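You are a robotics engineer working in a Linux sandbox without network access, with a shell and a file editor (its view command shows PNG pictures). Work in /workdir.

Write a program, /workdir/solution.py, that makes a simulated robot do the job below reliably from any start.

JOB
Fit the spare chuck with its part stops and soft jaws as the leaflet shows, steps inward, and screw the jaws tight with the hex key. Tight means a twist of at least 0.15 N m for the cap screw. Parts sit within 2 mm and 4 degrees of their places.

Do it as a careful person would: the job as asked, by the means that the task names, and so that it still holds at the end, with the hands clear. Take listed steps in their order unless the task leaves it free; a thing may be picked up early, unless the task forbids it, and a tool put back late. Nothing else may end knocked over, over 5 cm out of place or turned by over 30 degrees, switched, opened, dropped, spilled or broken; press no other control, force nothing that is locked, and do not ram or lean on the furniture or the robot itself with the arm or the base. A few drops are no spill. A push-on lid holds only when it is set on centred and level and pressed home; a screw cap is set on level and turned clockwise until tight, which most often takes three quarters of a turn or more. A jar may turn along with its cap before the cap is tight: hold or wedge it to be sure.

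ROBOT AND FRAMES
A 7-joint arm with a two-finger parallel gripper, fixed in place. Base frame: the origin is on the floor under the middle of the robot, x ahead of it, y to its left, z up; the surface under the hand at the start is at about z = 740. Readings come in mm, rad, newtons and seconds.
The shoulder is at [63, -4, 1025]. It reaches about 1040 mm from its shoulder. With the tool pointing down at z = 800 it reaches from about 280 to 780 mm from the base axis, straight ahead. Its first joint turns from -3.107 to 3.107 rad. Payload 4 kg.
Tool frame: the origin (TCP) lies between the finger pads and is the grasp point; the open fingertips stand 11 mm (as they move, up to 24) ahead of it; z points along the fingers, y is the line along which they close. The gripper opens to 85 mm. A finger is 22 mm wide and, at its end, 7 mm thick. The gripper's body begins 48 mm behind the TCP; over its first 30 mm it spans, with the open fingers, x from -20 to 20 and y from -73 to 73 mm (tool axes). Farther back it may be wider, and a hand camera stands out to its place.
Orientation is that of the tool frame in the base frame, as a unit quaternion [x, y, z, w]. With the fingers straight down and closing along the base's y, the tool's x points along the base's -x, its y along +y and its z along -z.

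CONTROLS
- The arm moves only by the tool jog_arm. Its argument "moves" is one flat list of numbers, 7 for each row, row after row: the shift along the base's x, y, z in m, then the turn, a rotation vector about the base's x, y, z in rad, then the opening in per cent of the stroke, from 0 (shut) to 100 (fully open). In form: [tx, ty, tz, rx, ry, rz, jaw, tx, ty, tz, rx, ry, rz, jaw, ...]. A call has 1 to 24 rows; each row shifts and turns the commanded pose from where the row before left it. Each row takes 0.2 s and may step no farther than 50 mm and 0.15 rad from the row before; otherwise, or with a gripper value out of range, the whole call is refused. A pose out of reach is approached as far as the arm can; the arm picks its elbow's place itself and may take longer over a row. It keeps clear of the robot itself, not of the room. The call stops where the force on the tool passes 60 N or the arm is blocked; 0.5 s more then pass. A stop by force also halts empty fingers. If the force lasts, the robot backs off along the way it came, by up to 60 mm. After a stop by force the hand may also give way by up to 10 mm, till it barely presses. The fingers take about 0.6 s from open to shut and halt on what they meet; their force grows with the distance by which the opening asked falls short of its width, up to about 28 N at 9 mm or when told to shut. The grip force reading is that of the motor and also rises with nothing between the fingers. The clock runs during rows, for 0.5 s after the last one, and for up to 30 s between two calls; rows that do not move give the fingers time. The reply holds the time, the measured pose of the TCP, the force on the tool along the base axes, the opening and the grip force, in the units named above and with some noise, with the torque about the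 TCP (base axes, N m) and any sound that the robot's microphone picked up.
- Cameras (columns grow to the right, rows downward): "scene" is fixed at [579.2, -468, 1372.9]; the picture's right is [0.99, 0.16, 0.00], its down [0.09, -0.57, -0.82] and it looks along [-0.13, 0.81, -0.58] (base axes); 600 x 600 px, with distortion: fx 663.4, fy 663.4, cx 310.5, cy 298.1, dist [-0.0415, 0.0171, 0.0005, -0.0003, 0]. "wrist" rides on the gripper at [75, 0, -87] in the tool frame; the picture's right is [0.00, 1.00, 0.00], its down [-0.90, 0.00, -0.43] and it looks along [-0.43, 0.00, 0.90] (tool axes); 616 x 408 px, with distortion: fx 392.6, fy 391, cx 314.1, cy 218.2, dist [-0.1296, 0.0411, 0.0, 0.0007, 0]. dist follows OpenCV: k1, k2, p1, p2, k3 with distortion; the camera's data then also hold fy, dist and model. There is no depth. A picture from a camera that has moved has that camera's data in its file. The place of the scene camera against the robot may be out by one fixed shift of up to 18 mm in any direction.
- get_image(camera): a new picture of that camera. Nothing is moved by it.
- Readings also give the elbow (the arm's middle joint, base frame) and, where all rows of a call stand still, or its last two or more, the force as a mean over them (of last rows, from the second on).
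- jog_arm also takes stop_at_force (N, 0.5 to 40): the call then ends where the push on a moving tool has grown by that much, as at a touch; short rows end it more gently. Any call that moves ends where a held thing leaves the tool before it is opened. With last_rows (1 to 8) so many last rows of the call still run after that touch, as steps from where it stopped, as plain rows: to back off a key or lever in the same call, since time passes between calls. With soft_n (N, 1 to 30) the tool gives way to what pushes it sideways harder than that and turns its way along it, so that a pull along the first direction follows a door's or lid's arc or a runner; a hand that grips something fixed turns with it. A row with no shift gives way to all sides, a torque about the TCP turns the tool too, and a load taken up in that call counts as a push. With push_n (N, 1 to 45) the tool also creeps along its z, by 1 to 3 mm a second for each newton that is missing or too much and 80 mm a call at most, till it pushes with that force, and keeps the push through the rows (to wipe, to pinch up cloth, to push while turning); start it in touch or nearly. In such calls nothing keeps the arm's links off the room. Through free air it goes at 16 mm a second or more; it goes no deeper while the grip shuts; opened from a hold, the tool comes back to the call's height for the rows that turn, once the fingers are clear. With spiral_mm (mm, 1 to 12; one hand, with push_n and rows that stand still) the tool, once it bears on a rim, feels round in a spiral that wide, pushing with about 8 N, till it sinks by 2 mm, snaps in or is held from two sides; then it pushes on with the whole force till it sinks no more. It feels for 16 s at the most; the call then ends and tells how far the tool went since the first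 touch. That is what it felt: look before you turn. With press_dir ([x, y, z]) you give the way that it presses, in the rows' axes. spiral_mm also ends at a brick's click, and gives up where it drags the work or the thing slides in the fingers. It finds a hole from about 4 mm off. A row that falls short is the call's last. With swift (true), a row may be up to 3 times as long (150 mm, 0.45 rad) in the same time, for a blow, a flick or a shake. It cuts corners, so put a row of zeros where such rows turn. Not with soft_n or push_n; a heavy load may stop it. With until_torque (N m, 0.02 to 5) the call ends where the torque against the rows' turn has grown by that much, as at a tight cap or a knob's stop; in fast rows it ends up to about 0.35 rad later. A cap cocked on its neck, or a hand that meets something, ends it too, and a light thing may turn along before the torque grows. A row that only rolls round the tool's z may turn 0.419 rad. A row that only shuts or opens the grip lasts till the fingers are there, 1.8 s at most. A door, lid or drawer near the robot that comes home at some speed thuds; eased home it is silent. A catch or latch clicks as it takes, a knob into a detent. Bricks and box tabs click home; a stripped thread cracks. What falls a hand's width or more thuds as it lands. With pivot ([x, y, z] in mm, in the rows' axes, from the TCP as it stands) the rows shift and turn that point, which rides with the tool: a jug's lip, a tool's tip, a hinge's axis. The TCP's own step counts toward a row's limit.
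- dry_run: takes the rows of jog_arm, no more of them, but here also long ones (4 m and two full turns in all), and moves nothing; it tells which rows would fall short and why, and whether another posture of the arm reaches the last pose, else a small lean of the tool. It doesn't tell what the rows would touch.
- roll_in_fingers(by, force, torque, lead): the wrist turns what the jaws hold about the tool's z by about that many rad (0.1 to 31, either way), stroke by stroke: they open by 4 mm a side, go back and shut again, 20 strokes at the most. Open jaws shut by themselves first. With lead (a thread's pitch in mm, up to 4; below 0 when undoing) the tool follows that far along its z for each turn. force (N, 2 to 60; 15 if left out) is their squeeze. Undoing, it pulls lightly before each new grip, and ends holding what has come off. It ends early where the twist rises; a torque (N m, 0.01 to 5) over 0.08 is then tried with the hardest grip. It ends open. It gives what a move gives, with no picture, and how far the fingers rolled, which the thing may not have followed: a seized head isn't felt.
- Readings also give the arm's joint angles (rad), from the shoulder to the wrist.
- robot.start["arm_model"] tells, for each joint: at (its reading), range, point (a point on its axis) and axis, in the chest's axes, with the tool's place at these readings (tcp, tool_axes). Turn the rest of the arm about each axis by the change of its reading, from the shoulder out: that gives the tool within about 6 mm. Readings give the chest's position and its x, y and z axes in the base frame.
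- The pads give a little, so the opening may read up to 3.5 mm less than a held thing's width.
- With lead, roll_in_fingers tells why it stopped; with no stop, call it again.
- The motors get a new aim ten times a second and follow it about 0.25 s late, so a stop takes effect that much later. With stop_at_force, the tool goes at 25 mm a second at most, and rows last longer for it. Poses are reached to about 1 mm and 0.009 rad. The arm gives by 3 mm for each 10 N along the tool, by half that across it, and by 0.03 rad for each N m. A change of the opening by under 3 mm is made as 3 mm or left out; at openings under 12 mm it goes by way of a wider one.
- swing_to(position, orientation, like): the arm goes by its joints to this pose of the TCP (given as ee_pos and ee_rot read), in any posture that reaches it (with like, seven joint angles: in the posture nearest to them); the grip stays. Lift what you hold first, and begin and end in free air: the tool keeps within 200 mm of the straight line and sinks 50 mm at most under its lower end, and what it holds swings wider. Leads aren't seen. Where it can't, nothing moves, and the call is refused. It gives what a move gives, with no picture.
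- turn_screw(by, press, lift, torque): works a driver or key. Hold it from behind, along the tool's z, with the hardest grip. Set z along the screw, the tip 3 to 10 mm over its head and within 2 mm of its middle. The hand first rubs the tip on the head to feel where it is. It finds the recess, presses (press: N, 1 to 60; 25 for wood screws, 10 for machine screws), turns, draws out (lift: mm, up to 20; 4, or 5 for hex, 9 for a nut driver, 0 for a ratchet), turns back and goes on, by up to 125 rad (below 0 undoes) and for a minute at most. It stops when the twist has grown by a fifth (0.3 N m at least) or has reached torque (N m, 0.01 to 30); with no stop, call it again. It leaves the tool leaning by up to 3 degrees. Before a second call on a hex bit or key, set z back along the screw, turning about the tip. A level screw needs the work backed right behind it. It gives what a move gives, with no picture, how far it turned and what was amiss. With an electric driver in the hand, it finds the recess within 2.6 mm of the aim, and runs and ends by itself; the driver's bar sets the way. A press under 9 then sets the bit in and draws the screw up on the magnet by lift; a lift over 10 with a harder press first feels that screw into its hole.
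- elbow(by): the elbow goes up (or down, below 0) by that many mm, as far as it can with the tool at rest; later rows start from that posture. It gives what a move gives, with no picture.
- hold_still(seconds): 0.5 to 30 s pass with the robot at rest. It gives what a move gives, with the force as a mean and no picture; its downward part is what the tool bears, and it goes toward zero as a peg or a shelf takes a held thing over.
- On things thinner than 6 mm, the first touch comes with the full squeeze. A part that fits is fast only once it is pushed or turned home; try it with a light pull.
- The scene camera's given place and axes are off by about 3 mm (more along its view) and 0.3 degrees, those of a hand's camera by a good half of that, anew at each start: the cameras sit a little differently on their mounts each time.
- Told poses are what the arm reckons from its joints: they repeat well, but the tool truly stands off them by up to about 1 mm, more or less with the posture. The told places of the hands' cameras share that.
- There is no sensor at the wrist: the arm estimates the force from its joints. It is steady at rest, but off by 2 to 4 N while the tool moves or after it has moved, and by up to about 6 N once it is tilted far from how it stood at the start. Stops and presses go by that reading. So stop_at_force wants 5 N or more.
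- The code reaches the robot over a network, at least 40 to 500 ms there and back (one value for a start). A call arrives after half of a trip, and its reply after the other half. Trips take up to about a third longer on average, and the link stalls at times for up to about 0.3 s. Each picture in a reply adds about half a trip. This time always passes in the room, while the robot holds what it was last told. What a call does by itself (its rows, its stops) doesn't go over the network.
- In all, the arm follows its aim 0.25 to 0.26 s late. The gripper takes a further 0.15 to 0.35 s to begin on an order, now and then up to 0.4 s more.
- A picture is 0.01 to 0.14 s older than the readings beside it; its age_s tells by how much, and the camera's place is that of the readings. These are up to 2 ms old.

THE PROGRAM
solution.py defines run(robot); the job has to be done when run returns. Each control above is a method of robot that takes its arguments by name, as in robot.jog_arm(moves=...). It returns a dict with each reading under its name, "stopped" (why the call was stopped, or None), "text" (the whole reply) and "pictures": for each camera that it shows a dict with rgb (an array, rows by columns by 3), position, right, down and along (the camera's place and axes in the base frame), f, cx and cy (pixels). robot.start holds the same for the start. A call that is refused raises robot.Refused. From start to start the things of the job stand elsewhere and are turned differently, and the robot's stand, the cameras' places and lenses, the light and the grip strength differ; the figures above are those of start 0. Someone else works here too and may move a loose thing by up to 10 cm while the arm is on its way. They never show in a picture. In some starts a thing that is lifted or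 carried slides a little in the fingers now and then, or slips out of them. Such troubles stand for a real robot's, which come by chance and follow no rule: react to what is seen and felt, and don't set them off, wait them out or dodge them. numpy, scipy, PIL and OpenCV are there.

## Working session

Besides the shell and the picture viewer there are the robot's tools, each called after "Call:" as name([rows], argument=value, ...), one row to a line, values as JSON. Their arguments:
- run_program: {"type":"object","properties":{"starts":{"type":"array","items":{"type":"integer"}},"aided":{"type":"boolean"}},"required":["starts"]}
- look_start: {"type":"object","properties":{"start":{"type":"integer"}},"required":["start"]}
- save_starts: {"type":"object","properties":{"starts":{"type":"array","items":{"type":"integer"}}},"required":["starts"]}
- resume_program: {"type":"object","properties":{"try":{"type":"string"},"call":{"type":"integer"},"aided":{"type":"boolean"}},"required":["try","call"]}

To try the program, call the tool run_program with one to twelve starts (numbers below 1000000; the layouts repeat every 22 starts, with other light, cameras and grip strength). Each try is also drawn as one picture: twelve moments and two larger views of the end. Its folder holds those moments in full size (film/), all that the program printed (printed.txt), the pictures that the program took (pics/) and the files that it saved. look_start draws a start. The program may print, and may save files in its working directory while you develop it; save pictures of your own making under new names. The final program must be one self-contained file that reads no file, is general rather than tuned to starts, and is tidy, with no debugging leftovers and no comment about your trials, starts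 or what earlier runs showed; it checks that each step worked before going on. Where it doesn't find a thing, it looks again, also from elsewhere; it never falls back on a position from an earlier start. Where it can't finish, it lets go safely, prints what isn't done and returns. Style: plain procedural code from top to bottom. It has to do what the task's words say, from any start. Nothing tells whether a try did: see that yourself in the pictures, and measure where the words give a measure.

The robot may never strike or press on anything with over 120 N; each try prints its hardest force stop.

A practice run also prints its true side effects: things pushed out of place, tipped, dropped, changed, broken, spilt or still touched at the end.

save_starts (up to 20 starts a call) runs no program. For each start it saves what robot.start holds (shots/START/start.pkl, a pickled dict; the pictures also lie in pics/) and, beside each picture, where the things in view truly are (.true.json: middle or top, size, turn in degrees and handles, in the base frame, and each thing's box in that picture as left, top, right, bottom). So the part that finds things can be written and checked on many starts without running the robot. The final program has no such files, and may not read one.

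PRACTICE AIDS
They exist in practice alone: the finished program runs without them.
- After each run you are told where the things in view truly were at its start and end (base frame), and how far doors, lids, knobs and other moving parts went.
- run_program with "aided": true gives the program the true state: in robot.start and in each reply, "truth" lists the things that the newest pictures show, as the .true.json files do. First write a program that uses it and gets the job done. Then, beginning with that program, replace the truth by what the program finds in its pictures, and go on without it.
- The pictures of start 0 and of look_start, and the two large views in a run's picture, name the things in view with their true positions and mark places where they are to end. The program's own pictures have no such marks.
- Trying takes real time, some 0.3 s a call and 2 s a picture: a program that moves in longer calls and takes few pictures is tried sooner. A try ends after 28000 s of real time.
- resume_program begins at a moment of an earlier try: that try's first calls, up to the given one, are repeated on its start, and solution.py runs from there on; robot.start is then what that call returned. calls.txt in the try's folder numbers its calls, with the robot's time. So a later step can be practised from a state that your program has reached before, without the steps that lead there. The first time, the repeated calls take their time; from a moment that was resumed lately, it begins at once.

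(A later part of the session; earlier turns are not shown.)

```bash
cd /workdir; python3 - <<'E'
import json,pickle,numpy as np
for s in range(28):
    d=pickle.load(open(f'/workdir/shots/{s}/start.pkl','rb'))
    t=json.load(open(f'/workdir/shots/{s}/pics/000_scene.true.json'))['things']
    t2=json.load(open(f'/workdir/shots/{s}/pics/000_wrist.true.json'))['things']
    seen={}
    for x in t+t2: seen[(x['name'],tuple(x['centre']))]=x
    w=d['pictures']['wrist']
    print(s,d['ee_pos'],'cam',d['pictures']['scene']['position'],w['f'],w['cx'],w['cy'],w['dist'][:2])
    o=''
    for k,x in sorted(seen.items()):
        o+=f" {x['name'].split()[0][:2]}{x['name'].split()[1][:2]}({x['centre'][0]:.0f},{x['centre'][1]:.0f},{x['centre'][2]:.0f}|{x['yaw']:.0f},{x['tilt']}|r{np.hypot(*x['centre'][:2]):.0f})"
    print('   ',o)
E
```

```text
0 [452.0, 301.8, 1057.5] cam [ 579.2 -468.  1372.9] 392.6 314.1 218.2 [-0.1296  0.0411]
     casc(489,213,745|-165,85|r533) casc(572,44,745|-33,85|r574) casc(720,164,745|86,85|r738) heke(782,270,793|-33,0|r827) kebl(782,270,763|-33,0|r827) past(428,301,760|-2,0|r523) past(461,181,760|134,0|r495) past(488,407,760|87,0|r635) soja(305,325,755|65,0|r446) soja(418,507,755|-5,0|r657) soja(622,421,755|132,0|r751) stbl(332,403,751|-45,0|r522)
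1 [441.0, -1.2, 1055.0] cam [  49.8  467.2 1489.9] 392.6 314.1 218.2 [-0.1296  0.0411]
     casc(590,-39,745|166,85|r591) casc(643,-83,745|-72,85|r648) casc(722,-142,745|-10,85|r736) past(449,71,760|45,0|r455) past(509,380,760|175,0|r635) past(528,433,760|-66,0|r683) soja(389,360,755|54,0|r530) soja(528,5,755|171,0|r528) soja(605,267,755|123,0|r661) stbl(474,191,751|-45,0|r511)
2 [314.8, -335.4, 1058.0] cam [-321.4 -649.6 1423.8] 392.6 314.1 218.2 [-0.1296  0.0411]
     casc(107,-699,745|-20,85|r707) casc(250,-583,745|4,84|r634) casc(383,-513,761|171,0|r640) heke(378,-623,793|-123,0|r729) kebl(378,-623,763|-123,0|r729) past(623,-356,760|-96,0|r718) past(665,-266,760|50,0|r716) past(689,-369,760|82,0|r782) scbl(191,-544,753|-135,0|r577) soja(449,-213,755|44,0|r497) soja(537,-95,755|172,0|r545) soja(565,-331,755|-48,0|r655) stbl(544,-191,751|-135,0|r577)
3 [147.2, 346.2, 1086.9] cam [-342.1  574.9 1423. ] 392.6 314.1 218.2 [-0.1296  0.0411]
     casc(368,248,745|-13,85|r444) casc(482,272,745|-66,85|r553) casc(578,150,745|-88,85|r597) past(216,456,760|32,0|r505) past(241,754,760|-40,0|r792) past(314,630,760|-102,0|r704) soja(140,398,755|-114,0|r422) soja(255,589,755|-135,0|r642) soja(376,592,755|-30,0|r701) stbl(120,544,751|-45,0|r557)
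4 [457.4, 48.1, 1095.2] cam [ 386.4   73.5 1784.8] 392.6 314.1 218.2 [-0.1296  0.0411]
     casc(560,176,745|62,85|r587) casc(617,105,745|-112,85|r626) casc(620,-44,745|-108,85|r622) heke(721,179,793|-76,0|r743) kebl(721,179,763|-76,0|r743) past(191,465,760|121,0|r503) past(253,558,760|-66,0|r613) past(378,530,760|166,0|r651) scbl(615,50,753|-45,0|r617) soja(323,468,755|159,0|r569) soja(336,291,755|58,0|r444) soja(379,211,755|-171,0|r434)
5 [454.4, 71.5, 1031.6] cam [ 123.8  824.7 1465.9] 392.6 314.1 218.2 [-0.1296  0.0411]
     casc(439,-44,745|166,85|r441) casc(539,-35,767|-53,0|r540) casc(586,-159,745|-175,85|r607) heke(704,20,793|-120,0|r704) kebl(704,20,763|-120,0|r704) past(416,528,760|23,0|r672) past(436,312,760|67,0|r536) past(481,352,760|-94,0|r596) scbl(524,8,753|-71,0|r524) soja(466,579,755|175,0|r743) soja(663,474,755|-128,0|r815) soja(673,374,755|-141,0|r770)
6 [410.1, -207.8, 1081.8] cam [ 261.   677.9 1340.9] 392.6 314.1 218.2 [-0.1296  0.0411]
     casc(464,-137,745|165,85|r484) casc(530,-34,745|-170,85|r531) casc(700,-189,745|79,85|r725) past(477,211,760|-48,0|r522) past(539,-101,760|-138,0|r548) past(619,248,760|-175,0|r667) scbl(570,-250,753|-90,0|r622) soja(497,45,755|103,0|r499) soja(693,264,755|-6,0|r742) soja(703,166,755|69,0|r722)
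7 [364.1, 281.1, 1068.6] cam [  56.  1039.8 1648.9] 392.6 314.1 218.2 [-0.1296  0.0411]
     casc(468,-131,745|168,85|r486) casc(526,21,745|-141,85|r526) casc(574,4,745|-157,85|r574) past(480,223,760|174,0|r529) past(488,133,760|116,0|r506) past(659,273,760|-128,0|r713) soja(418,370,755|80,0|r558) soja(465,558,755|-9,0|r726) soja(705,377,755|-3,0|r799) stbl(520,400,751|-90,0|r656)
8 [-24.9, 375.4, 1069.4] cam [ 675.5 -203.2 1607.6] 392.6 314.1 218.2 [-0.1296  0.0411]
     casc(307,342,745|-179,85|r460) casc(559,5,745|153,85|r559) casc(605,142,745|-78,85|r621) past(173,721,760|-151,0|r741) past(391,584,760|25,0|r703) past(445,470,772|34,0|r647) soja(264,756,755|164,0|r801) soja(266,291,755|105,0|r394) soja(306,498,755|155,0|r584) stbl(191,474,751|-45,0|r511)
9 [153.8, 433.2, 1055.7] cam [   6.7 -516.  1795.5] 392.6 314.1 218.2 [-0.1296  0.0411]
     casc(429,265,745|44,85|r504) casc(489,-105,745|-115,85|r500) casc(504,-24,745|-9,85|r505) past(456,368,760|-174,0|r586) past(472,551,760|-15,0|r726) past(515,417,760|-23,0|r663) soja(304,183,755|97,0|r355) soja(372,501,755|-1,0|r624) soja(699,402,755|48,0|r806) stbl(370,400,751|-90,0|r545)
10 [417.2, 192.2, 1071.1] cam [-669.2  365.5 1756.6] 392.6 314.1 218.2 [-0.1296  0.0411]
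     casc(269,375,745|-155,84|r462) casc(390,374,745|-70,85|r540) casc(508,430,745|57,85|r666) heke(546,320,793|-14,0|r633) kebl(546,320,763|-14,0|r633) past(166,710,760|68,0|r729) past(231,545,748|-135,90|r592) past(239,423,760|-60,0|r486) scbl(474,262,753|-45,0|r542) soja(160,799,755|24,0|r815) soja(280,658,755|-37,0|r715) soja(309,772,755|138,0|r832)
11 [411.0, -162.6, 1104.1] cam [ 382.2  641.  1607.2] 392.6 314.1 218.2 [-0.1296  0.0411]
     casc(530,147,745|78,85|r550) casc(542,-168,745|155,85|r567) casc(608,62,745|-170,85|r611) heke(744,-85,793|-107,0|r749) past(495,267,760|153,0|r562) past(623,411,760|127,0|r746) past(686,372,760|-163,0|r780) scbl(570,-50,753|-90,0|r572) soja(579,344,755|-153,0|r673) soja(731,327,755|173,0|r801) soja(783,394,755|-120,0|r877)
12 [438.1, -169.3, 1106.1] cam [-135.5 -388.7 1472.8] 392.6 314.1 218.2 [-0.1296  0.0411]
     casc(378,-249,745|173,85|r453) casc(402,-424,745|27,84|r584) casc(427,-279,745|124,85|r510) heke(492,-510,793|-126,0|r709) past(490,-225,760|43,0|r539) past(583,-187,760|134,0|r612) past(813,-142,760|-5,0|r825) soja(667,-245,755|-79,0|r711) soja(725,46,755|73,0|r726) soja(790,-211,755|-160,0|r818) stbl(651,-85,751|-135,0|r657)
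13 [433.8, 90.1, 1050.4] cam [ 381.8  768.3 1575.8] 392.6 314.1 218.2 [-0.1296  0.0411]
     casc(494,182,745|180,85|r526) casc(513,117,745|-160,85|r526) casc(663,-191,745|-75,85|r690) heke(746,-106,793|-65,0|r753) past(489,229,760|105,0|r540) past(601,270,760|177,0|r659) past(680,236,772|157,0|r720) scbl(570,-100,753|-90,0|r579) soja(603,547,755|108,0|r814) soja(727,525,755|75,0|r897) soja(789,338,755|124,0|r858)
14 [409.5, -290.3, 1067.0] cam [ 250.7  647.3 1323.2] 392.6 314.1 218.2 [-0.1296  0.0411]
     casc(497,-175,745|-110,85|r527) casc(625,-227,745|88,84|r665) casc(626,-149,745|-177,85|r643) heke(715,-175,793|-83,0|r736) kebl(715,-175,763|-83,0|r736) past(509,6,760|-61,0|r509) past(533,84,760|14,0|r540) past(774,241,760|173,0|r811) scbl(570,-250,753|-90,0|r622) soja(644,138,755|-157,0|r659) soja(686,294,755|175,0|r746) soja(796,117,755|-166,0|r805)
15 [147.9, 407.4, 1078.1] cam [ 799.2  328.4 1539.4] 392.6 314.1 218.2 [-0.1296  0.0411]
     casc(310,511,745|-123,85|r598) casc(382,473,745|-89,85|r608) casc(476,466,745|-130,85|r666) past(144,569,760|114,0|r587) past(149,615,760|100,0|r633) past(282,744,760|-21,0|r796) soja(-19,591,755|104,0|r591) soja(22,710,755|109,0|r710) soja(309,437,755|-105,0|r535) stbl(50,520,751|0,0|r522)
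16 [473.4, 267.3, 1058.9] cam [  83.6 -611.3 1357.5] 392.6 314.1 218.2 [-0.1296  0.0411]
     casc(508,-388,745|117,85|r639) casc(508,-97,745|-118,85|r517) casc(645,-200,745|46,84|r675) past(640,232,760|10,0|r681) past(679,260,760|154,0|r727) past(707,421,760|-179,0|r823) soja(495,283,755|-38,0|r570) soja(501,198,755|31,0|r539) soja(569,130,755|166,0|r584) stbl(570,250,751|-90,0|r622)
17 [215.7, 308.7, 1102.0] cam [ 647.2 -408.9 1494.9] 392.6 314.1 218.2 [-0.1296  0.0411]
     casc(453,308,745|-96,85|r548) casc(638,200,745|34,84|r669) casc(724,87,745|-178,85|r729) past(257,440,760|-81,0|r510) past(378,576,760|-171,0|r689) past(522,403,772|-15,0|r659) soja(273,347,755|-3,0|r442) soja(309,563,755|-119,0|r642) soja(490,572,755|-146,0|r753) stbl(191,545,751|-45,0|r577)
18 [213.2, 380.7, 1005.9] cam [ -21.3 -361.2 1368.9] 392.6 314.1 218.2 [-0.1296  0.0411]
     casc(504,-133,745|-18,84|r521) casc(647,-18,745|27,84|r647) casc(724,-33,745|-91,85|r725) past(472,497,760|168,0|r685) past(756,422,760|-121,0|r866) past(829,400,760|-42,0|r920) soja(502,352,755|62,0|r613) soja(516,207,755|144,0|r556) soja(675,352,755|150,0|r761) stbl(570,400,751|-90,0|r696)
19 [459.7, 23.6, 1051.4] cam [ 277.7  577.  1656.4] 392.6 314.1 218.2 [-0.1296  0.0411]
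     casc(510,-4,745|123,85|r510) casc(530,66,745|-146,85|r534) casc(658,-228,745|-180,85|r696) heke(703,-121,793|-110,0|r713) kebl(703,-121,763|-110,0|r713) past(517,147,760|-166,0|r537) past(656,321,760|-149,0|r730) past(661,413,760|76,0|r779) scbl(570,-150,753|-90,0|r589) soja(546,237,755|-142,0|r595) soja(686,267,755|-161,0|r736) soja(710,454,755|-69,0|r843)
20 [274.0, 369.4, 1043.3] cam [ 324.3  758.5 1564.7] 392.6 314.1 218.2 [-0.1296  0.0411]
     casc(484,63,745|180,85|r488) casc(599,-204,745|148,85|r633) casc(612,6,745|-98,85|r612) past(468,385,760|147,0|r606) past(528,172,760|-20,0|r555) past(626,336,760|37,0|r710) soja(556,518,755|-20,0|r760) soja(672,538,755|117,0|r861) soja(701,321,755|6,0|r771) stbl(570,400,751|-90,0|r696)
21 [482.9, -172.9, 1008.0] cam [ 300.9  784.4 1456.8] 392.6 314.1 218.2 [-0.1296  0.0411]
     casc(481,89,745|136,85|r489) casc(551,-48,745|-50,85|r553) casc(673,-300,745|168,85|r737) heke(782,-152,793|-89,0|r797) kebl(782,-152,763|-89,0|r797) past(469,367,760|106,0|r596) past(524,109,760|-142,0|r535) past(646,272,760|172,0|r701) scbl(570,-200,753|-90,0|r604) soja(494,198,755|-15,0|r532) soja(756,459,755|-174,0|r884) soja(772,196,755|179,0|r796)
22 [305.0, 343.9, 1034.6] cam [ 436.5 -506.7 1862.4] 392.6 314.1 218.2 [-0.1296  0.0411]
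     casc(489,213,745|-165,85|r533) casc(572,44,745|-33,85|r574) casc(720,163,745|86,85|r738) past(428,301,760|-2,0|r523) past(461,181,760|134,0|r495) past(488,407,760|87,0|r635) soja(306,325,755|65,0|r446) soja(418,507,755|-5,0|r657) soja(622,421,755|132,0|r751) stbl(332,403,751|-45,0|r522)
23 [233.8, 374.3, 1029.2] cam [ 609.7 -394.8 1586.1] 392.6 314.1 218.2 [-0.1296  0.0411]
     casc(590,-39,745|166,85|r591) casc(643,-84,745|-72,85|r648) casc(722,-142,745|-10,85|r736) past(449,71,760|45,0|r455) past(509,380,760|175,0|r635) past(528,433,760|-66,0|r683) soja(389,360,755|54,0|r530) soja(528,5,755|171,0|r528) soja(605,267,755|123,0|r661) stbl(474,191,751|-45,0|r511)
24 [459.6, -7.2, 1041.5] cam [-338.7 -468.1 1466.8] 392.6 314.1 218.2 [-0.1296  0.0411]
     casc(107,-699,745|-20,85|r707) casc(250,-583,745|4,84|r634) casc(383,-513,761|171,0|r640) past(623,-356,760|-96,0|r718) past(665,-266,760|50,0|r716) past(689,-369,760|82,0|r782) soja(449,-213,755|44,0|r497) soja(537,-95,755|172,0|r545) soja(565,-331,755|-48,0|r655) stbl(544,-191,751|-135,0|r577)
25 [339.0, 358.8, 1068.2] cam [-411.4  342.6 1357.1] 392.6 314.1 218.2 [-0.1296  0.0411]Traceback (most recent call last):
  File "<stdin>", line 12, in <module>
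IndexError: list index out of range
```

```bash
cd /workdir; mkdir -p dev; cat > dev/base.py <<'E'
import numpy as np, cv2, time, pickle, os
from scipy.spatial.transform import Rotation as Rot
S={}
def pose():
    r=S['last']; return np.array(r['ee_pos'],float), Rot.from_quat(r['ee_rot']).as_matrix()
def call(name,**k):
    r=getattr(S['robot'],name)(**k)
    if 'ee_pos' in r: S['last']=r
    return r
def down(yaw):
    "tool z down, tool x along yaw"
    x=np.array([np.cos(yaw),np.sin(yaw),0]); z=np.array([0,0,-1.]); return np.c_[x,np.cross(z,x),z]
def rows_to(p0,R0,p,R,jaw,step=45,ang=0.14):
    d=np.array(p)-p0; rv=Rot.from_matrix(R@R0.T).as_rotvec()
    n=int(max(1,np.ceil(np.linalg.norm(d)/step),np.ceil(np.linalg.norm(rv)/ang)))
    return [list(d/n/1000)+list(rv/n)+[jaw] for _ in range(n)]
def move(p,R=None,jaw=None,step=45,ang=0.14,**k):
    p0,R0=pose()
    if R is None: R=R0
    if jaw is not None: S['jaw']=jaw
    rows=rows_to(p0,R0,p,R,S['jaw'],step,ang)
    for i in range(0,len(rows),24):
        r=call('jog_arm',moves=[float(v) for row in rows[i:i+24] for v in row],**k)
        if r['stopped']: print('STOPPED',r['stopped']); break
    p1,R1=pose()
    print('move',np.round(p,1),'err',np.round(p1-p,2),np.round(Rot.from_matrix(R1@R.T).as_rotvec(),4),'F',r['force'],'w',r['gripper_width'],'q',r['joint angles'],'t',r['t'])
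    return r
def swing(p,R,like=None):
    k=dict(position=[float(v) for v in p],orientation=[float(v) for v in Rot.from_matrix(R).as_quat()])
    if like is not None: k['like']=[float(v) for v in like]
    r=call('swing_to',**k)
    p1,R1=pose()
    print('swing',np.round(p,1),'err',np.round(p1-p,2),np.round(Rot.from_matrix(R1@R.T).as_rotvec(),4),'F',r['force'],'q',r['joint angles'],'t',r['t'],r['stopped'])
    return r
def snap(name,cam='wrist'):
    r=call('get_image',camera=cam)
    pickle.dump(r,open(name+'.pkl','wb'))
    return r
CAMP=np.array([75,0,-87.]); CAMA=np.array([-0.4311,0,0.9023])
def view(target,dist,yaw,tilt):
    "pose with the camera looking at target; tilt is the view's angle from straight down, toward -tool x"
    R=down(yaw)@Rot.from_rotvec([0,-(tilt-np.radians(25.54)),0]).as_matrix()
    c=np.array(target)-R@CAMA*dist
    return c-R@CAMP,R
E
cat dev/base.py > solution.py; cat >> solution.py <<'E'
def run(robot):
    S['robot']=robot; S['last']=robot.start; S['jaw']=100
    print(os.getcwd(), os.path.exists('/workdir/dev/base.py'), os.cpu_count())
    print(robot.start.get('truth'))
    c=np.array([598,290,800.])
    r=move([450,300,1000]); print(r['text']); print(r.keys(), r['pictures'].keys())
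    for i,(yaw,tilt,d) in enumerate([(180,25,190),(135,25,190),(90,25,190),(90,0,190),(135,50,200)]):
        p,R=view(c,d,np.radians(yaw),np.radians(tilt))
        move(p,R); r=snap(f'c{i}')
    print(r['text'])
    p,R=view([740,470,860],330,np.radians(215),np.radians(55))
    move([500,300,950],down(np.radians(180)))
    swing(p,R); snap('leaf')
    swing([450,300,950],down(0))
    for i,(t,yaw,tilt,d) in enumerate([([305,325,755],0,25,165),([305,325,755],-25,55,170),([428,301,760],-45,50,170),([572,44,745],0,25,150)]):
        p,R=view(t,d,np.radians(yaw),np.radians(tilt))
        p0,R0=pose(); move(p0+[0,0,60]); move(p+[0,0,60],R); move(p,R); r=snap(f'p{i}')
    snap('sc','scene')
E
```

```text
(no output)
```

Call:
run_program(starts=[0], aided=true)

```text
start 0: the program ran to its end; ended at 51 s after 32 calls; force stops 0; side effects: none; picture: runs/004_start0/film.png
truly, at the start (base frame, mm): part stop middle [428.0, 301.0, 760.0], turned -2.0 degrees; soft jaw middle [418.0, 507.0, 755.0], turned -5.0 degrees; part stop middle [461.0, 181.0, 760.0], turned 134.0 degrees; soft jaw middle [305.0, 325.0, 755.0], turned 65.0 degrees; part stop middle [488.0, 407.0, 760.0], turned 87.0 degrees; soft jaw middle [622.0, 421.0, 755.0], turned 132.0 degrees; cap screw middle [572.0, 44.0, 745.0], turned -33.0 degrees; cap screw middle [720.0, 164.0, 745.0], turned 86.0 degrees; cap screw middle [489.0, 213.0, 745.0], turned -165.0 degrees; stop block middle [332.0, 403.0, 751.0], turned -45.0 degrees; hex key middle [782.0, 270.0, 793.0], turned -33.0 degrees; key block middle [782.0, 270.0, 763.0], turned -33.0 degrees
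truly, at the end (base frame, mm): part stop middle [428.0, 301.0, 760.0], turned -2.0 degrees; soft jaw middle [418.0, 507.0, 755.0], turned -5.0 degrees; part stop middle [461.0, 181.0, 760.0], turned 134.0 degrees; soft jaw middle [305.0, 325.0, 755.0], turned 65.0 degrees; part stop middle [488.0, 407.0, 760.0], turned 87.0 degrees; soft jaw middle [622.0, 421.0, 755.0], turned 132.0 degrees; cap screw middle [572.0, 44.0, 745.0], turned -33.0 degrees; cap screw middle [720.0, 164.0, 745.0], turned 86.0 degrees; cap screw middle [489.0, 213.0, 745.0], turned -165.0 degrees; screw block middle [686.0, 50.0, 753.0], turned -45.0 degrees; key block middle [782.0, 270.0, 763.0], turned -33.0 degrees; hex key middle [782.0, 270.0, 793.0], turned -33.0 degrees; stop block middle [332.0, 403.0, 751.0], turned -45.0 degrees
0.13] [ 0.0047 -0.0004 -0.001 ] F [1.0, -0.8, 1.3] w 85.2 q [0.96, 0.834, 0.349, 1.251, 0.19, 1.066, 1.539] t 14.3
taken
move [500 300 950] err [-0.6  0.3 -0.1] [-0.    -0.008  0.004] F [1.9, -1.0, 0.1] w 85.2 q [0.555, 0.6, -0.079, 1.34, 0.054, 1.196, 2.506] t 16.8
swing [ 607.1  377.  1010.4] err [ 0.18 -0.15  0.17] [ 0.001   0.0017 -0.0015] F [0.8, -2.3, -0.5] q [0.122, 0.703, -0.894, 1.351, 0.798, 0.878, 2.616] t 19.9 None
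swing [450 300 950] err [ 0.4 -0.2  0.1] [-0.002  0.     0.002] F [-0.3, -0.9, 0.2] q [0.929, 0.532, 0.438, 1.501, -0.234, 1.161, -0.449] t 30.1 None
move [ 450.4  299.8 1010.1] err [-0.7  0.3  0.3] [ 0.    -0.002  0.   ] F [-0.7, 0.4, 0.7] w 85.2 q [0.93, 0.478, 0.443, 1.382, -0.202, 1.326, -0.478] t 31.2
move [300.5 325.  876.8] err [ 0.85  0.   -0.64] [-0.002   0.0014  0.002 ] F [1.0, -0.9, 0.2] w 85.2 q [1.225, 0.454, 0.398, 1.916, -0.225, 0.812, -0.709] t 33.0
move [300.5 325.  816.8] err [-0.05 -0.4  -0.34] [-0.002   0.0034 -0.008 ] F [0.1, -0.9, 1.2] w 85.2 q [1.176, 0.565, 0.339, 1.981, -0.293, 0.639, -0.658] t 34.1
move [300.5 324.6 876.5] err [-0.2  0.6  1.4] [ 0.004 -0.002  0.002] F [-0.1, -1.0, -1.0] w 85.2 q [1.218, 0.447, 0.387, 1.92, -0.22, 0.81, -0.721] t 35.8
move [333.2 311.8 873.6] err [ 0.26 -0.13 -1.15] [ 0.0038 -0.0037  0.0017] F [-0.8, 0.3, -0.2] w 85.2 q [0.731, 0.654, 0.298, 1.703, -0.618, 1.229, -0.557] t 37.7
move [333.2 311.8 813.6] err [-0.44 -0.33  0.05] [-0.0033  0.0024  0.0016] F [0.4, -1.2, 0.0] w 85.2 q [0.728, 0.764, 0.29, 1.737, -0.674, 1.124, -0.475] t 38.8
move [332.8 311.5 873.7] err [ 0.3 -0.3  0.5] [-0.0009 -0.0043  0.0002] F [0.3, -0.5, -0.7] w 85.2 q [0.742, 0.654, 0.312, 1.698, -0.616, 1.241, -0.564] t 40.5
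move [446.3 282.7 881.1] err [ 0.06  1.64 -0.94] [ 0.0026  0.0016 -0.0001] F [-0.2, -1.0, 0.0] w 85.2 q [0.639, 0.703, 0.426, 1.553, -0.682, 1.255, -0.735] t 42.7
move [446.3 282.7 821.1] err [-0.24 -0.26  0.16] [0.0038 0.0032 0.0019] F [0.2, 0.0, 0.9] w 85.2 q [0.613, 0.792, 0.387, 1.602, -0.731, 1.14, -0.653] t 43.9
move [446.1 282.4 881.3] err [ 0.1 -0.3  0.2] [-0.0011 -0.0016 -0.002 ] F [-0.4, -1.9, -1.7] w 85.2 q [0.627, 0.698, 0.41, 1.555, -0.67, 1.251, -0.74] t 46.1
move [561.2  44.  853.2] err [ 0.19 -0.6   0.15] [ 0.002  -0.0026  0.    ] F [0.9, -0.4, -0.1] w 85.2 q [0.34, 0.67, 0.414, 1.609, -0.323, 0.916, 0.19] t 48.6
move [561.2  44.  793.2] err [-0.01  0.    0.35] [ 0.002  -0.0026  0.    ] F [0.8, -0.8, 0.4] w 85.2 q [0.314, 0.764, 0.368, 1.658, -0.365, 0.775, 0.222] t 49.8
```

```bash
cd /workdir; ls runs/004_start0 runs/004_start0/pics; head -c 5000 runs/004_start0/printed.txt | cut -c1-600; head -20 runs/004_start0/calls.txt | cut -c1-200
```

```text
runs/004_start0:
c0.pkl
c1.pkl
c2.pkl
c3.pkl
c4.pkl
calls.txt
film
film.png
leaf.pkl
p0.pkl
p1.pkl
p2.pkl
p3.pkl
pics
printed.txt
sc.pkl
solution.py

runs/004_start0/pics:
000_scene.json
000_scene.png
000_wrist.json
000_wrist.png
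003_wrist.json
003_wrist.png
006_wrist.json
006_wrist.png
008_wrist.json
008_wrist.png
010_wrist.json
010_wrist.png
013_wrist.json
013_wrist.png
017_wrist.json
017_wrist.png
023_wrist.json
023_wrist.png
028_wrist.json
028_wrist.png
033_wrist.json
033_wrist.png
038_wrist.json
038_wrist.png
039_scene.json
039_scene.png
/workdir/runs/004_start0 True 2
[{'name': 'part stop', 'centre': [428.0, 301.0, 760.0], 'size': [16.0, 16.0, 41.0], 'yaw': -2.0, 'tilt': 0, 'foot_top_z': [740.0, 781.0]}, {'name': 'soft jaw', 'centre': [418.0, 507.0, 755.0], 'size': [56.0, 26.0, 30.0], 'yaw': -5.0, 'tilt': 0, 'foot_top_z': [740.0, 770.0]}, {'name': 'part stop', 'centre': [461.0, 181.0, 760.0], 'size': [16.0, 16.0, 41.0], 'yaw': 134.0, 'tilt': 0, 'foot_top_z': [740.0, 781.0]}, {'name': 'soft jaw', 'centre': [305.0, 325.0, 755.0], 'size': [56.0, 26.0, 30.0], 'yaw': 65.0, 'tilt': 0, 'foot_top_z': [740.0, 770.0]}, {'name': 'part stop', 'centre': [488.0, 407.0, 7
move [ 450  300 1000] err [-0.3 -0.1  0.4] [0. 0. 0.] F [0.7, 0.2, 0.5] w 85.2 q [0.588, 0.475, -0.103, 1.389, 0.051, 1.281, 2.445] t 1.1
t: 1.1
ee_pos: [449.7, 299.9, 1000.4]
ee_rot: [0.0, 1.0, 0.0, 0.0]
force: [0.7, 0.2, 0.5]
torque: [-0.14, 0.02, -0.06]
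gripper_width: 85.2
grip_force: 0.0
joint angles: [0.588, 0.475, -0.103, 1.389, 0.051, 1.281, 2.445]
elbow: [222.8, 101.9, 1399.2]
joints allow a turn about the tool's z of: [6.283, -0.698]
chest position: [0.1, 0.0, 1024.8]
chest axes: [[1.0, 0.0, 0.0001], [0.0, 1.0, 0.0], [-0.0001, 0.0, 1.0]]
dict_keys(['stopped', 'text', 't', 'ee_pos', 'ee_rot', 'force', 'torque', 'gripper_width', 'grip_force', 'joint angles', 'elbow', "joints allow a turn about the tool's z of", 'chest position', 'chest axes', 'truth', 'pictures']) dict_keys([])
move [591.9 290.  884.5] err [ 0.21 -0.1   0.1 ] [-0.002  -0.0034  0.002 ] F [0.7, -1.1, -0.3] w 85.2 q [0.466, 0.845, -0.066, 1.087, 0.051, 1.218, 2.616] t 3.5
move [593.7 294.3 884.5] err [ 0.02  0.38 -0.4 ] [ 0.0008  0.001  -0.0023] F [1.1, -0.7, 1.2] w 85.2 q [0.538, 0.846, 0.091, 1.08, -0.086, 1.22, 1.906] t 6.6
move [598.  296.1 884.5] err [-0.4  -0.71  1.2 ] [ 0.0047 -0.0028 -0.0028] F [2.0, -0.7, 0.1] w 85.2 q [0.623, 0.853, 0.283, 1.084, -0.237, 1.225, 1.215] t 9.1
move [598.  259.8 879.2] err [ 0.2  -0.33 -0.86] [-0.0038 -0.0013  0.0055] F [-0.5, -1.0, -0.8] w 85.2 q [0.251, 0.759, 0.038, 1.389, -0.565, 0.97, 1.672] t 11.2
move [563.4 324.6 880.4] err [ 0.49 -0.09 -0.13] [ 0.0047 -0.0004 -0.001 ] F [1.0, -0.8, 1.3] w 85.2 q [0.96, 0.834, 0.349, 1.251, 0.19, 1.066, 1.539] t 14.3
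taken
move [500 300 950] err [-0.6  0.3 -0.1] [-0.    -0.008  0.004] F [1.9, -1.0, 0.1] w 85.2 q [0.555, 0.6, -0.079, 1.34, 0.054, 1.196, 2.506] t 16.8
swing [ 607.1  377.  1010.4] err [ 0.18 -0.15  0.17] [ 0.001   0.0017 -0.0015] F [0.8, -2.3, -0.5] q [0.122, 0.703, -0.894, 1.351, 0.798, 0.878, 2.616] t 19.9 None
swing [450 300 950] err [ 0.4 -0.2  0.1] [-0.002  0.     0.002] F [-0.3, -0.9, 0.2] q [0.929, 0.532, 0.438, 1.501, -0.234, 1.161, -0.449] t 30.1 None
move [ 450.4  299.8 1010.1] err [-0.7  0.3  0.3] [ 0.    -0.002  0.   ] F [-0.7, 0.4, 0.7] w 85.2 q [0.93, 0.478, 0.443, 1.382, -0.202, 1.326, -0.478] t 31.2
move [300.5 325.  876.8] err [ 0.85  0.   -0.64] [-0.002   0.0014  0.002 ] F [1.0, -0.9, 0.2] w 85.2 q [1.225, 0.454, 0.398, 1.916, -0.225, 0.812, -0.709] t 33.0
move [300.5 325.  816.8] err [-0.05 -0.4  -0.34] [-0.002   0.0034 -0.008 ] F [0.1, -0.9, 1.2] w 85.2 q [1.176, 0.565, 0.339, 1.981, -0.293, 0.639, -0.658] t 34.1
move [300.5 324.6 876.5] err [-0.2  0.6  1.4] [ 0.004 -0.002  0.002] F [-0.1, -1.0, -1.0] w 85.2 q [1.218, 0.447, 0.387, 1.92, -0.22, 0.81, -0.721] t 35.8
move [333.2 311.8 873.6] err [ 0.26 -0.13 -1.15] [ 0.0038 -0.0037  0.0017] F [-0.8, 0.3, -0.2] w 85.2 q [0.731, 0.654, 0.298, 1.703, -0.618, 1.229, -0.557] t 37.7
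move [333.2 311.8 813.6] err [-0.44 -0.33  0.05] [-0.0033  0.0024  0.0016] F [0.4, -1.2, 0.0] w 85.2 q [0.728, 0.764, 0.29, 1.737, -0.674, 1.124, -0.475] t 38.8
move [332.8 311.5 873.7] err [ 0.3 -0.3  0.5] [-0.0009 -0.0043  0.0002] F [0.3, -0.5, -0.7] w 85.2 q [0.742, 0.654, 0.312, 1.698, -0.616, 1.241, -0.564] t 40.5
move [446.3 282.7 881.1] err [ 0.06  1.64 -0.94] [ 0.0026  0.0016 -0.0001] F [-0.2, -1.0, 0.0] w 85.2 q [0.639, 0.703, 0.4
1 1.1 s jog_arm
2 3.5 s jog_arm
3 3.8 s get_image
4 6.6 s jog_arm
5 6.9 s get_image
6 9.1 s jog_arm
7 9.3 s get_image
8 11.2 s jog_arm
9 11.4 s get_image
10 14.3 s jog_arm
11 14.5 s get_image
12 16.8 s jog_arm
13 19.9 s swing_to
14 20.2 s get_image
15 30.1 s swing_to
16 31.2 s jog_arm
17 33.0 s jog_arm
18 34.1 s jog_arm
19 34.3 s get_image
20 35.8 s jog_arm
```

```bash
cd /workdir; cat > tmp/show.py <<'E'
import sys,cv2,numpy as np,pickle
def load(f):
    if f.endswith('.pkl'):
        r=pickle.load(open(f,'rb')); return list(r['pictures'].values())[0]['rgb'][:,:,::-1].copy()
    return cv2.imread(f)
out=sys.argv[1]; cols=int(sys.argv[2]); sc=float(sys.argv[3])
ims=[]
for f in sys.argv[4:]:
    crop=None
    if ':' in f: f,c=f.split(':'); crop=[int(v) for v in c.split(',')]
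    im=load(f)
    if crop: im=im[crop[1]:crop[3],crop[0]:crop[2]]
    ims.append(cv2.resize(im,None,fx=sc,fy=sc,interpolation=cv2.INTER_CUBIC if sc>=1 else cv2.INTER_AREA))
h=max(i.shape[0] for i in ims); w=max(i.shape[1] for i in ims)
ims=[cv2.copyMakeBorder(i,0,h-i.shape[0],0,w-i.shape[1],0) for i in ims]
while len(ims)%cols: ims.append(np.zeros_like(ims[0]))
cv2.imwrite(out,np.vstack([np.hstack(ims[i:i+cols]) for i in range(0,len(ims),cols)]))
E
d=runs/004_start0; python3 tmp/show.py tmp/a.png 1 2.4 $d/leaf.pkl; python3 tmp/show.py tmp/b.png 2 1.5 $d/c0.pkl $d/c1.pkl $d/c3.pkl $d/c4.pkl;  python3 tmp/show.py tmp/c.png 2 2.5 $d/p0.pkl:170,100,450,330 $d/p1.pkl:170,100,450,330 $d/p2.pkl:170,100,450,330 $d/p3.pkl:170,100,450,330
```

```text
(no output)
```

View /workdir/tmp/a.png

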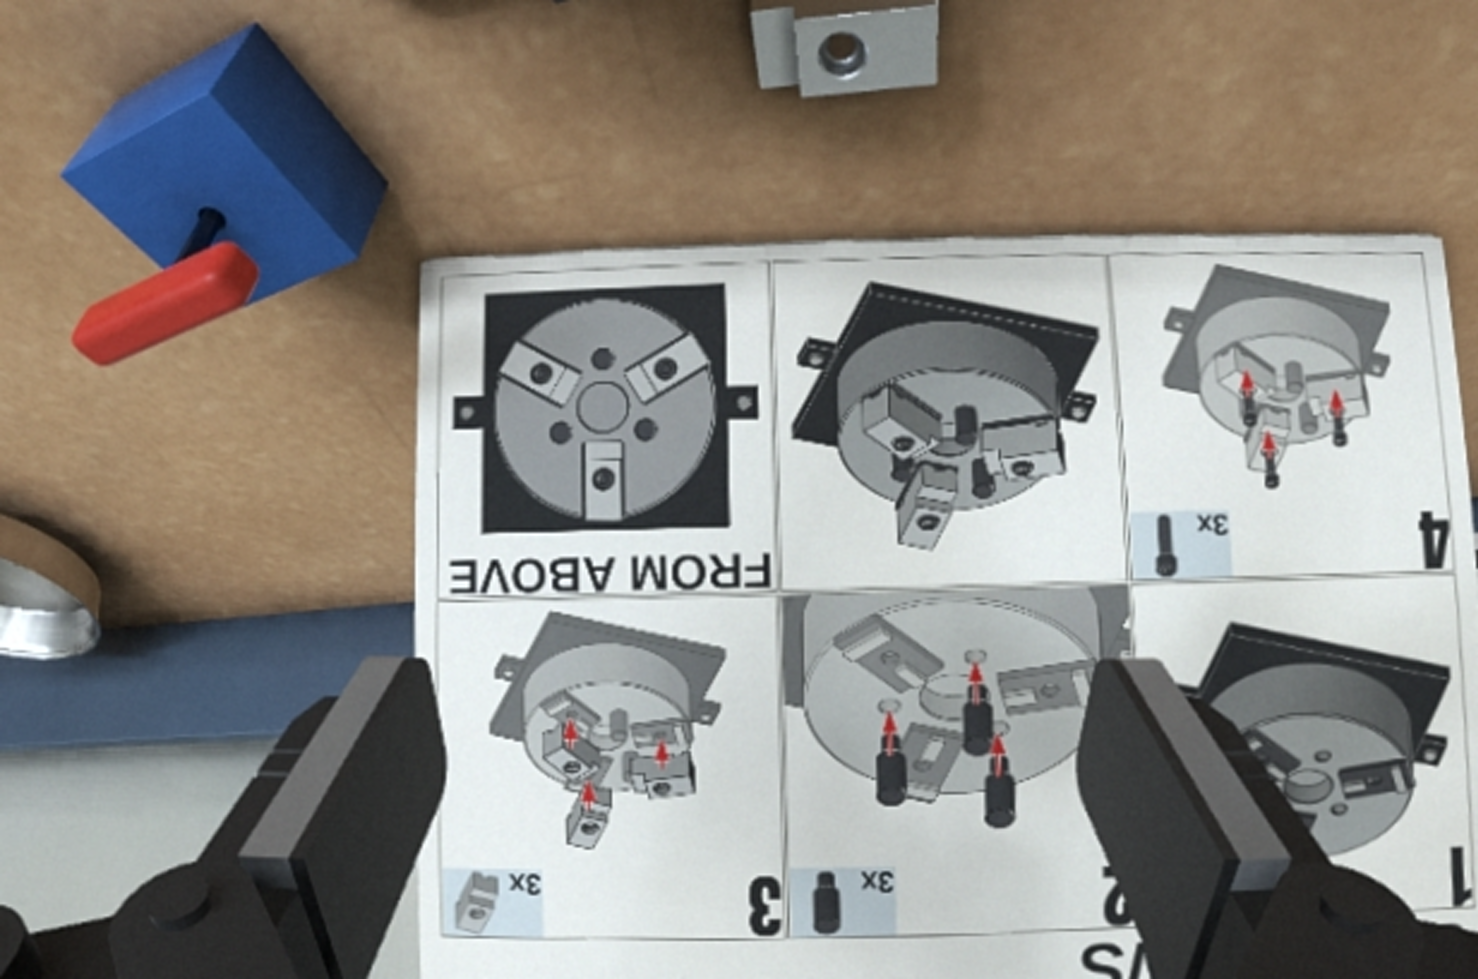

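View /workdir/tmp/b.png

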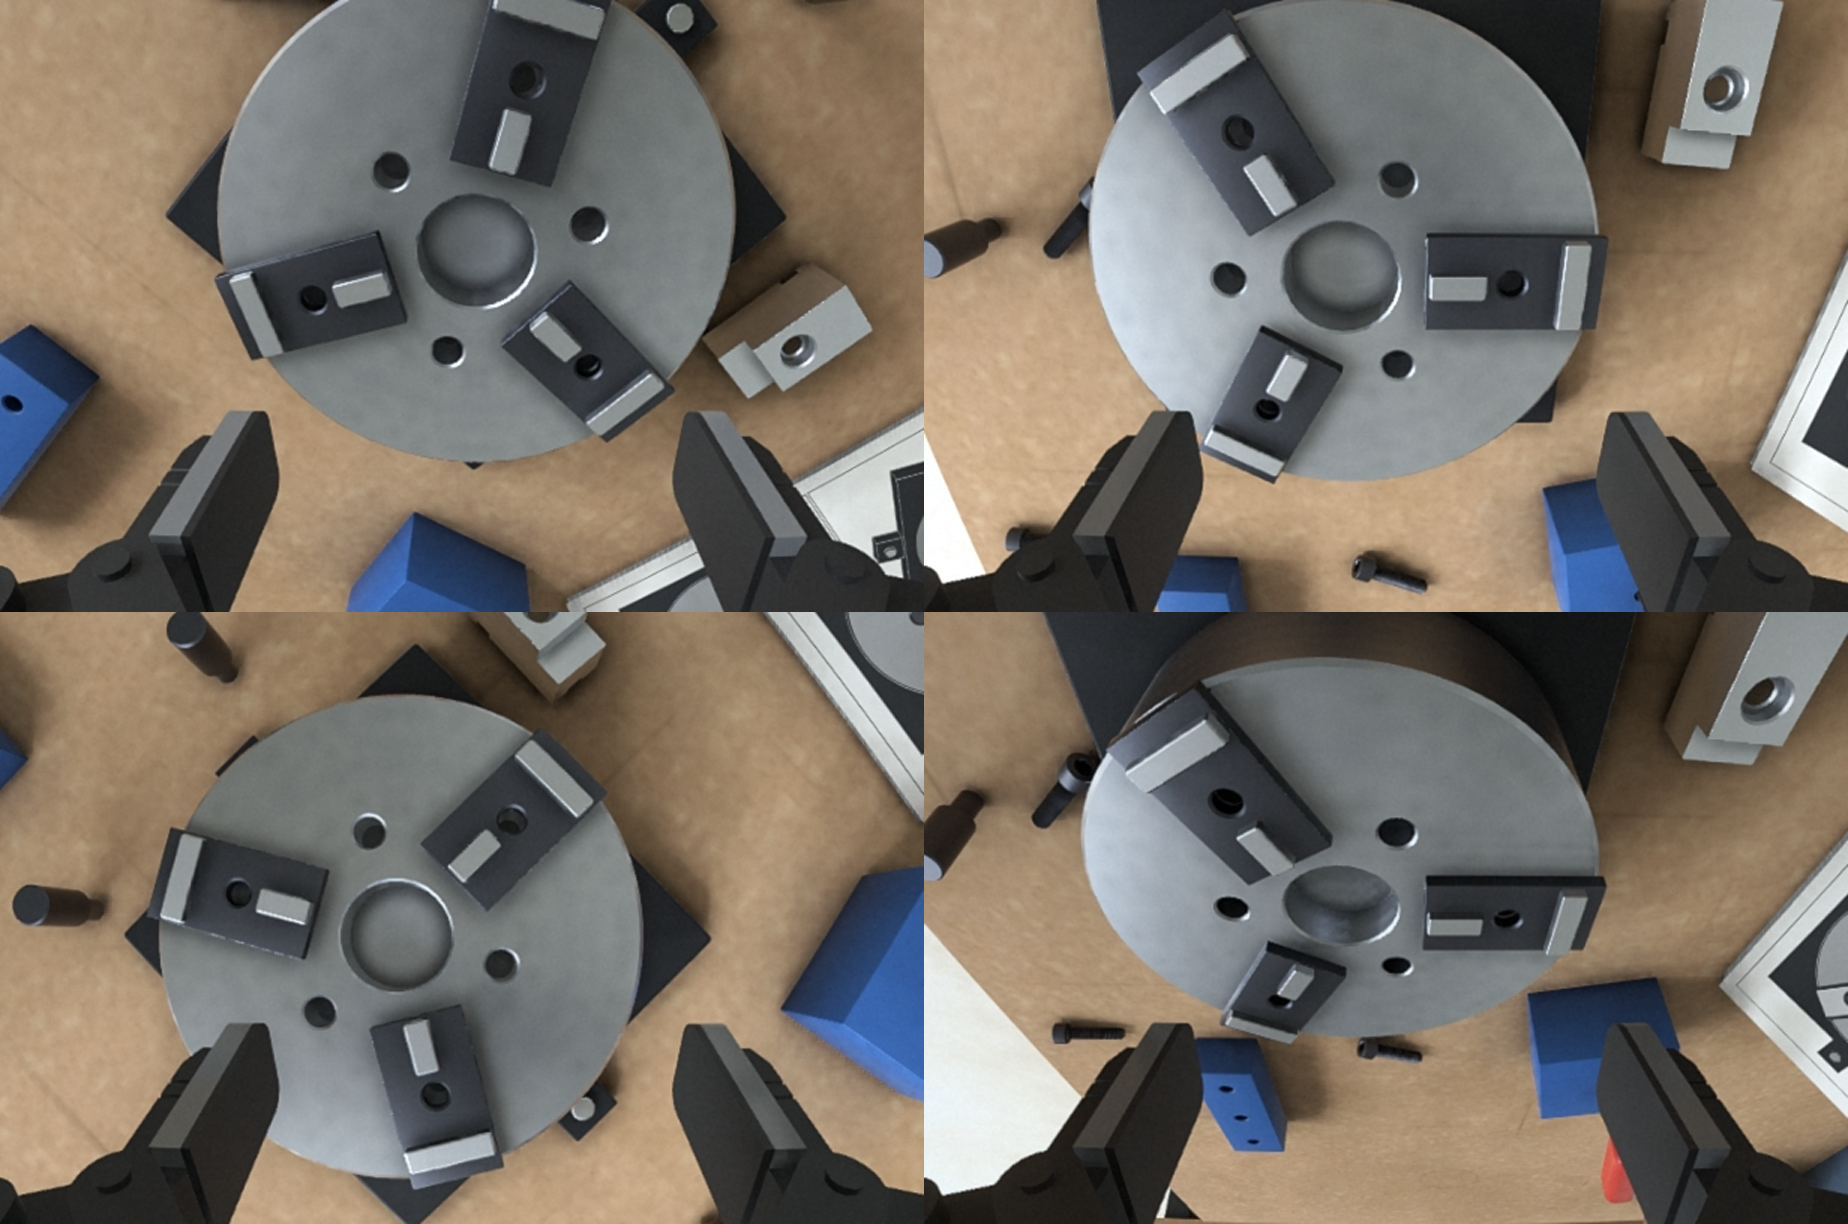

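View /workdir/tmp/c.png

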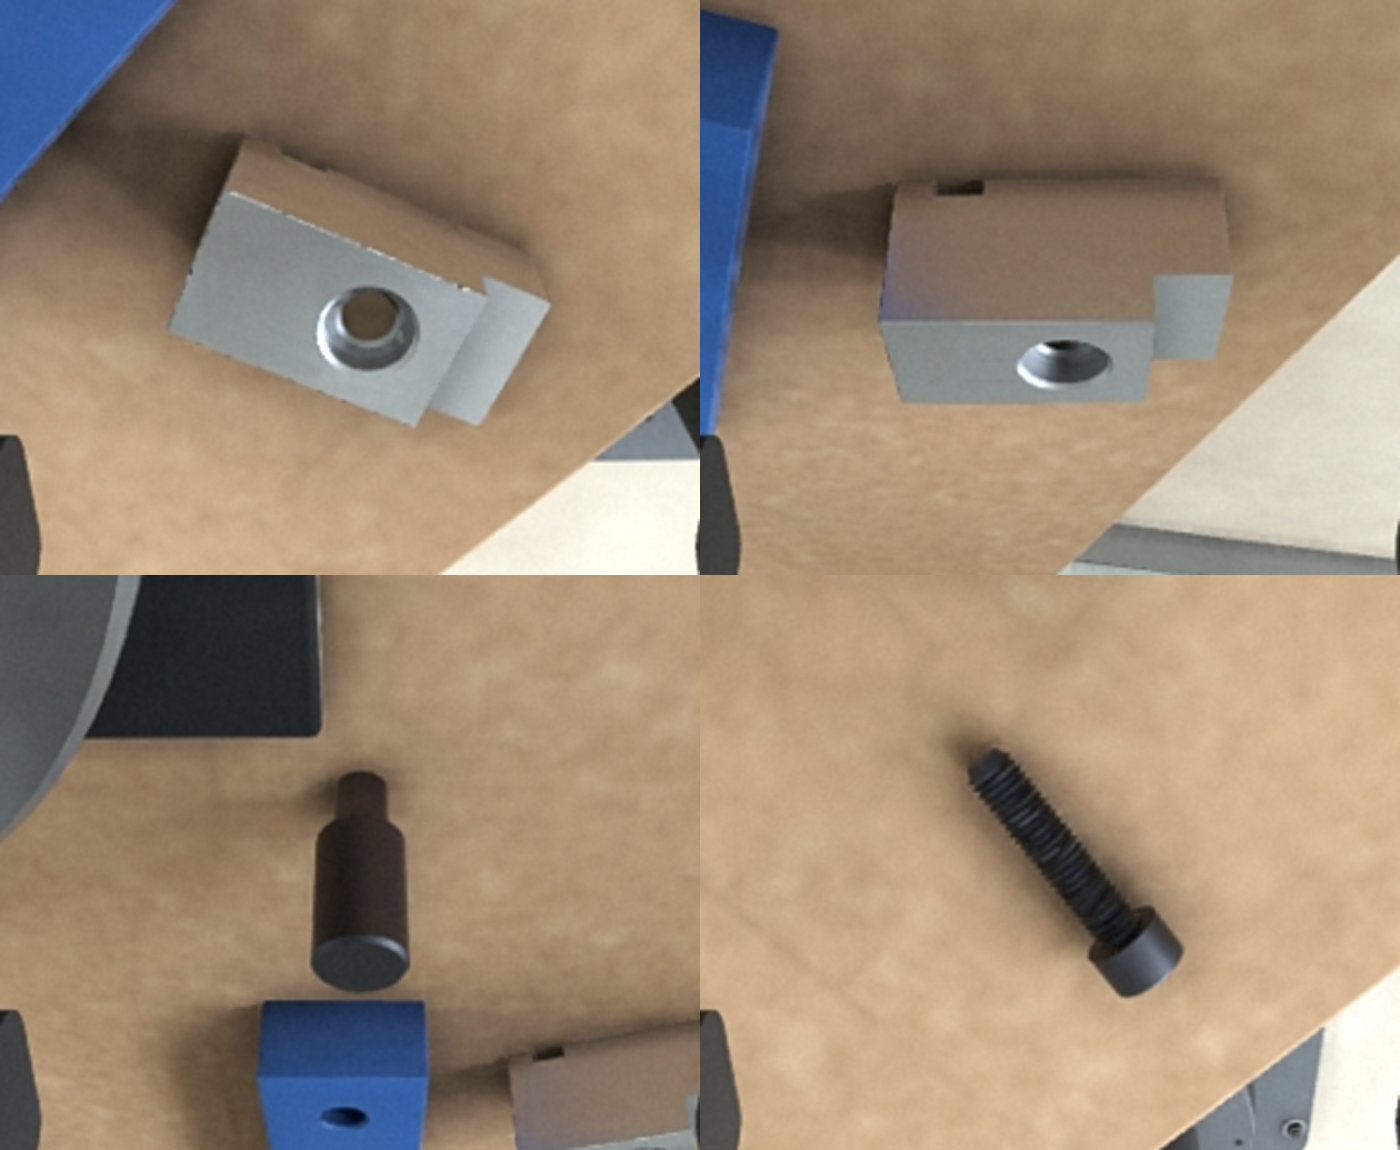

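```bash
cd /workdir; pip list 2>/dev/null | head -40; which gcc g++ cc; cat > dev/vis.py <<'E'
import numpy as np, cv2, pickle
from scipy.spatial.transform import Rotation as Rot
from scipy.optimize import least_squares
class Cam:
    def __init__(s,p):
        s.rgb=p['rgb']; s.c=np.array(p['position'],float)
        M=np.c_[p['right'],p['down'],p['along']]; u,_,vt=np.linalg.svd(M); s.R=u@vt
        s.K=np.array([[p['f'],0,p['cx']],[0,p['fy'],p['cy']],[0,0,1.]]); s.d=np.array(p['dist'],float)
    def proj(s,P):
        P=np.asarray(P,float); q=(P-s.c)@s.R; x=q[...,0]/q[...,2]; y=q[...,1]/q[...,2]
        r2=x*x+y*y; k1,k2,p1,p2,k3=s.d; f=1+r2*(k1+r2*(k2+r2*k3))
        xd=x*f+2*p1*x*y+p2*(r2+2*x*x); yd=y*f+p1*(r2+2*y*y)+2*p2*x*y
        return np.stack([xd*s.K[0,0]+s.K[0,2],yd*s.K[1,1]+s.K[1,2]],-1)
    def ray(s,uv):
        n=cv2.undistortPointsIter(np.array(uv,float).reshape(-1,1,2),s.K,s.d,None,None,(3,30,1e-9)).reshape(-1,2)
        d=np.c_[n,np.ones(len(n))]@s.R.T; return d/np.linalg.norm(d,axis=1)[:,None]
    def onz(s,uv,z):
        d=s.ray(uv); return s.c+d*((z-s.c[2])/d[:,2])[:,None]
def load(f):
    r=pickle.load(open(f,'rb')); return Cam(list(r['pictures'].values())[0]),r
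def tri(cams,uvs):
    A=np.zeros((3,3)); b=np.zeros(3)
    for c,uv in zip(cams,uvs):
        d=c.ray([uv])[0]; M=np.eye(3)-np.outer(d,d); A+=M; b+=M@c.c
    P=np.linalg.solve(A,b); return P,[np.round(c.proj(P)-uv,1) for c,uv in zip(cams,uvs)]
def ortho(c,o,ex,ey,nx,ny,res):
    "picture of the plane through o; columns along ex, rows along ey"
    i=(np.arange(nx)-nx/2)*res; j=(np.arange(ny)-ny/2)*res
    P=np.array(o)+i[None,:,None]*np.array(ex)+j[:,None,None]*np.array(ey)
    uv=c.proj(P).astype(np.float32)
    return cv2.remap(c.rgb,uv[...,0],uv[...,1],cv2.INTER_CUBIC)
E
python3 - <<'E'
import sys; sys.path.insert(0,'dev')
from vis import *
d='runs/004_start0/'
cs=[load(d+f'c{i}.pkl')[0] for i in (0,1,3,4)]
off=[(0,0),(924,0),(0,612),(924,612)]
def T(pts): 
    uv=[(np.array(p)-o+0.5)/1.5-0.5 for p,o in zip(pts,off)]
    return tri(cs,uv)
print('bore',T([(477,251),(1342,276),(397,935),(1342,904)]))
print('hA',T([(590,225),(1398,365),(320,1012),(1398,966)]))
print('hA',T([(391,171),(1228,279),(320,1012),(1232,908)]))
print('hB',T([(590,225),(1398,180),(369,831),(1396,832)]))
print('hC',T([(448,352),(1398,365),(501,965),(1398,966)]))
for i in range(5):
    c,r=load(d+f'c{i}.pkl'); R=Rot.from_quat(r['ee_rot']).as_matrix()
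    print(R.T@(c.c-r['ee_pos']),np.round(R.T@c.R,4).ravel())
E
```

```text
bore (array([573.46220871, 290.86339961, 798.56974448]), [array([-1.2,  1.9]), array([-0.6,  0.4]), array([-1. , -1.2]), array([ 0. , -1.2])])
hA (array([568.07764891, 301.89978555, 849.18259002]), [array([-43.3,  50.2]), array([-40. , -40.3]), array([ 17.6, -84.4]), array([-36.4,  33.7])])
hA (array([548.56839221, 265.60705867, 799.97414335]), [array([-1.4,  2. ]), array([-0.1,  0.3]), array([-1.1, -1.1]), array([-0.3, -1.1])])
hB (array([564.28141826, 324.6059617 , 800.10626702]), [array([-1.7,  1.5]), array([-0.7,  0.1]), array([-0.9, -1.3]), array([ 0.5, -0.9])])
hC (array([607.5629002 , 281.60805913, 800.16280237]), [array([-1. ,  1.3]), array([-0.4,  0.2]), array([-0.1, -1.6]), array([-0.6, -0.8])])which: no gcc in (/usr/local/sbin:/usr/local/bin:/usr/sbin:/usr/bin:/sbin:/bin)
which: no g++ in (/usr/local/sbin:/usr/local/bin:/usr/sbin:/usr/bin:/sbin:/bin)
which: no cc in (/usr/local/sbin:/usr/local/bin:/usr/sbin:/usr/bin:/sbin:/bin)
Traceback (most recent call last):
  File "<stdin>", line 15, in <module>
KeyError: 'ee_rot'
```

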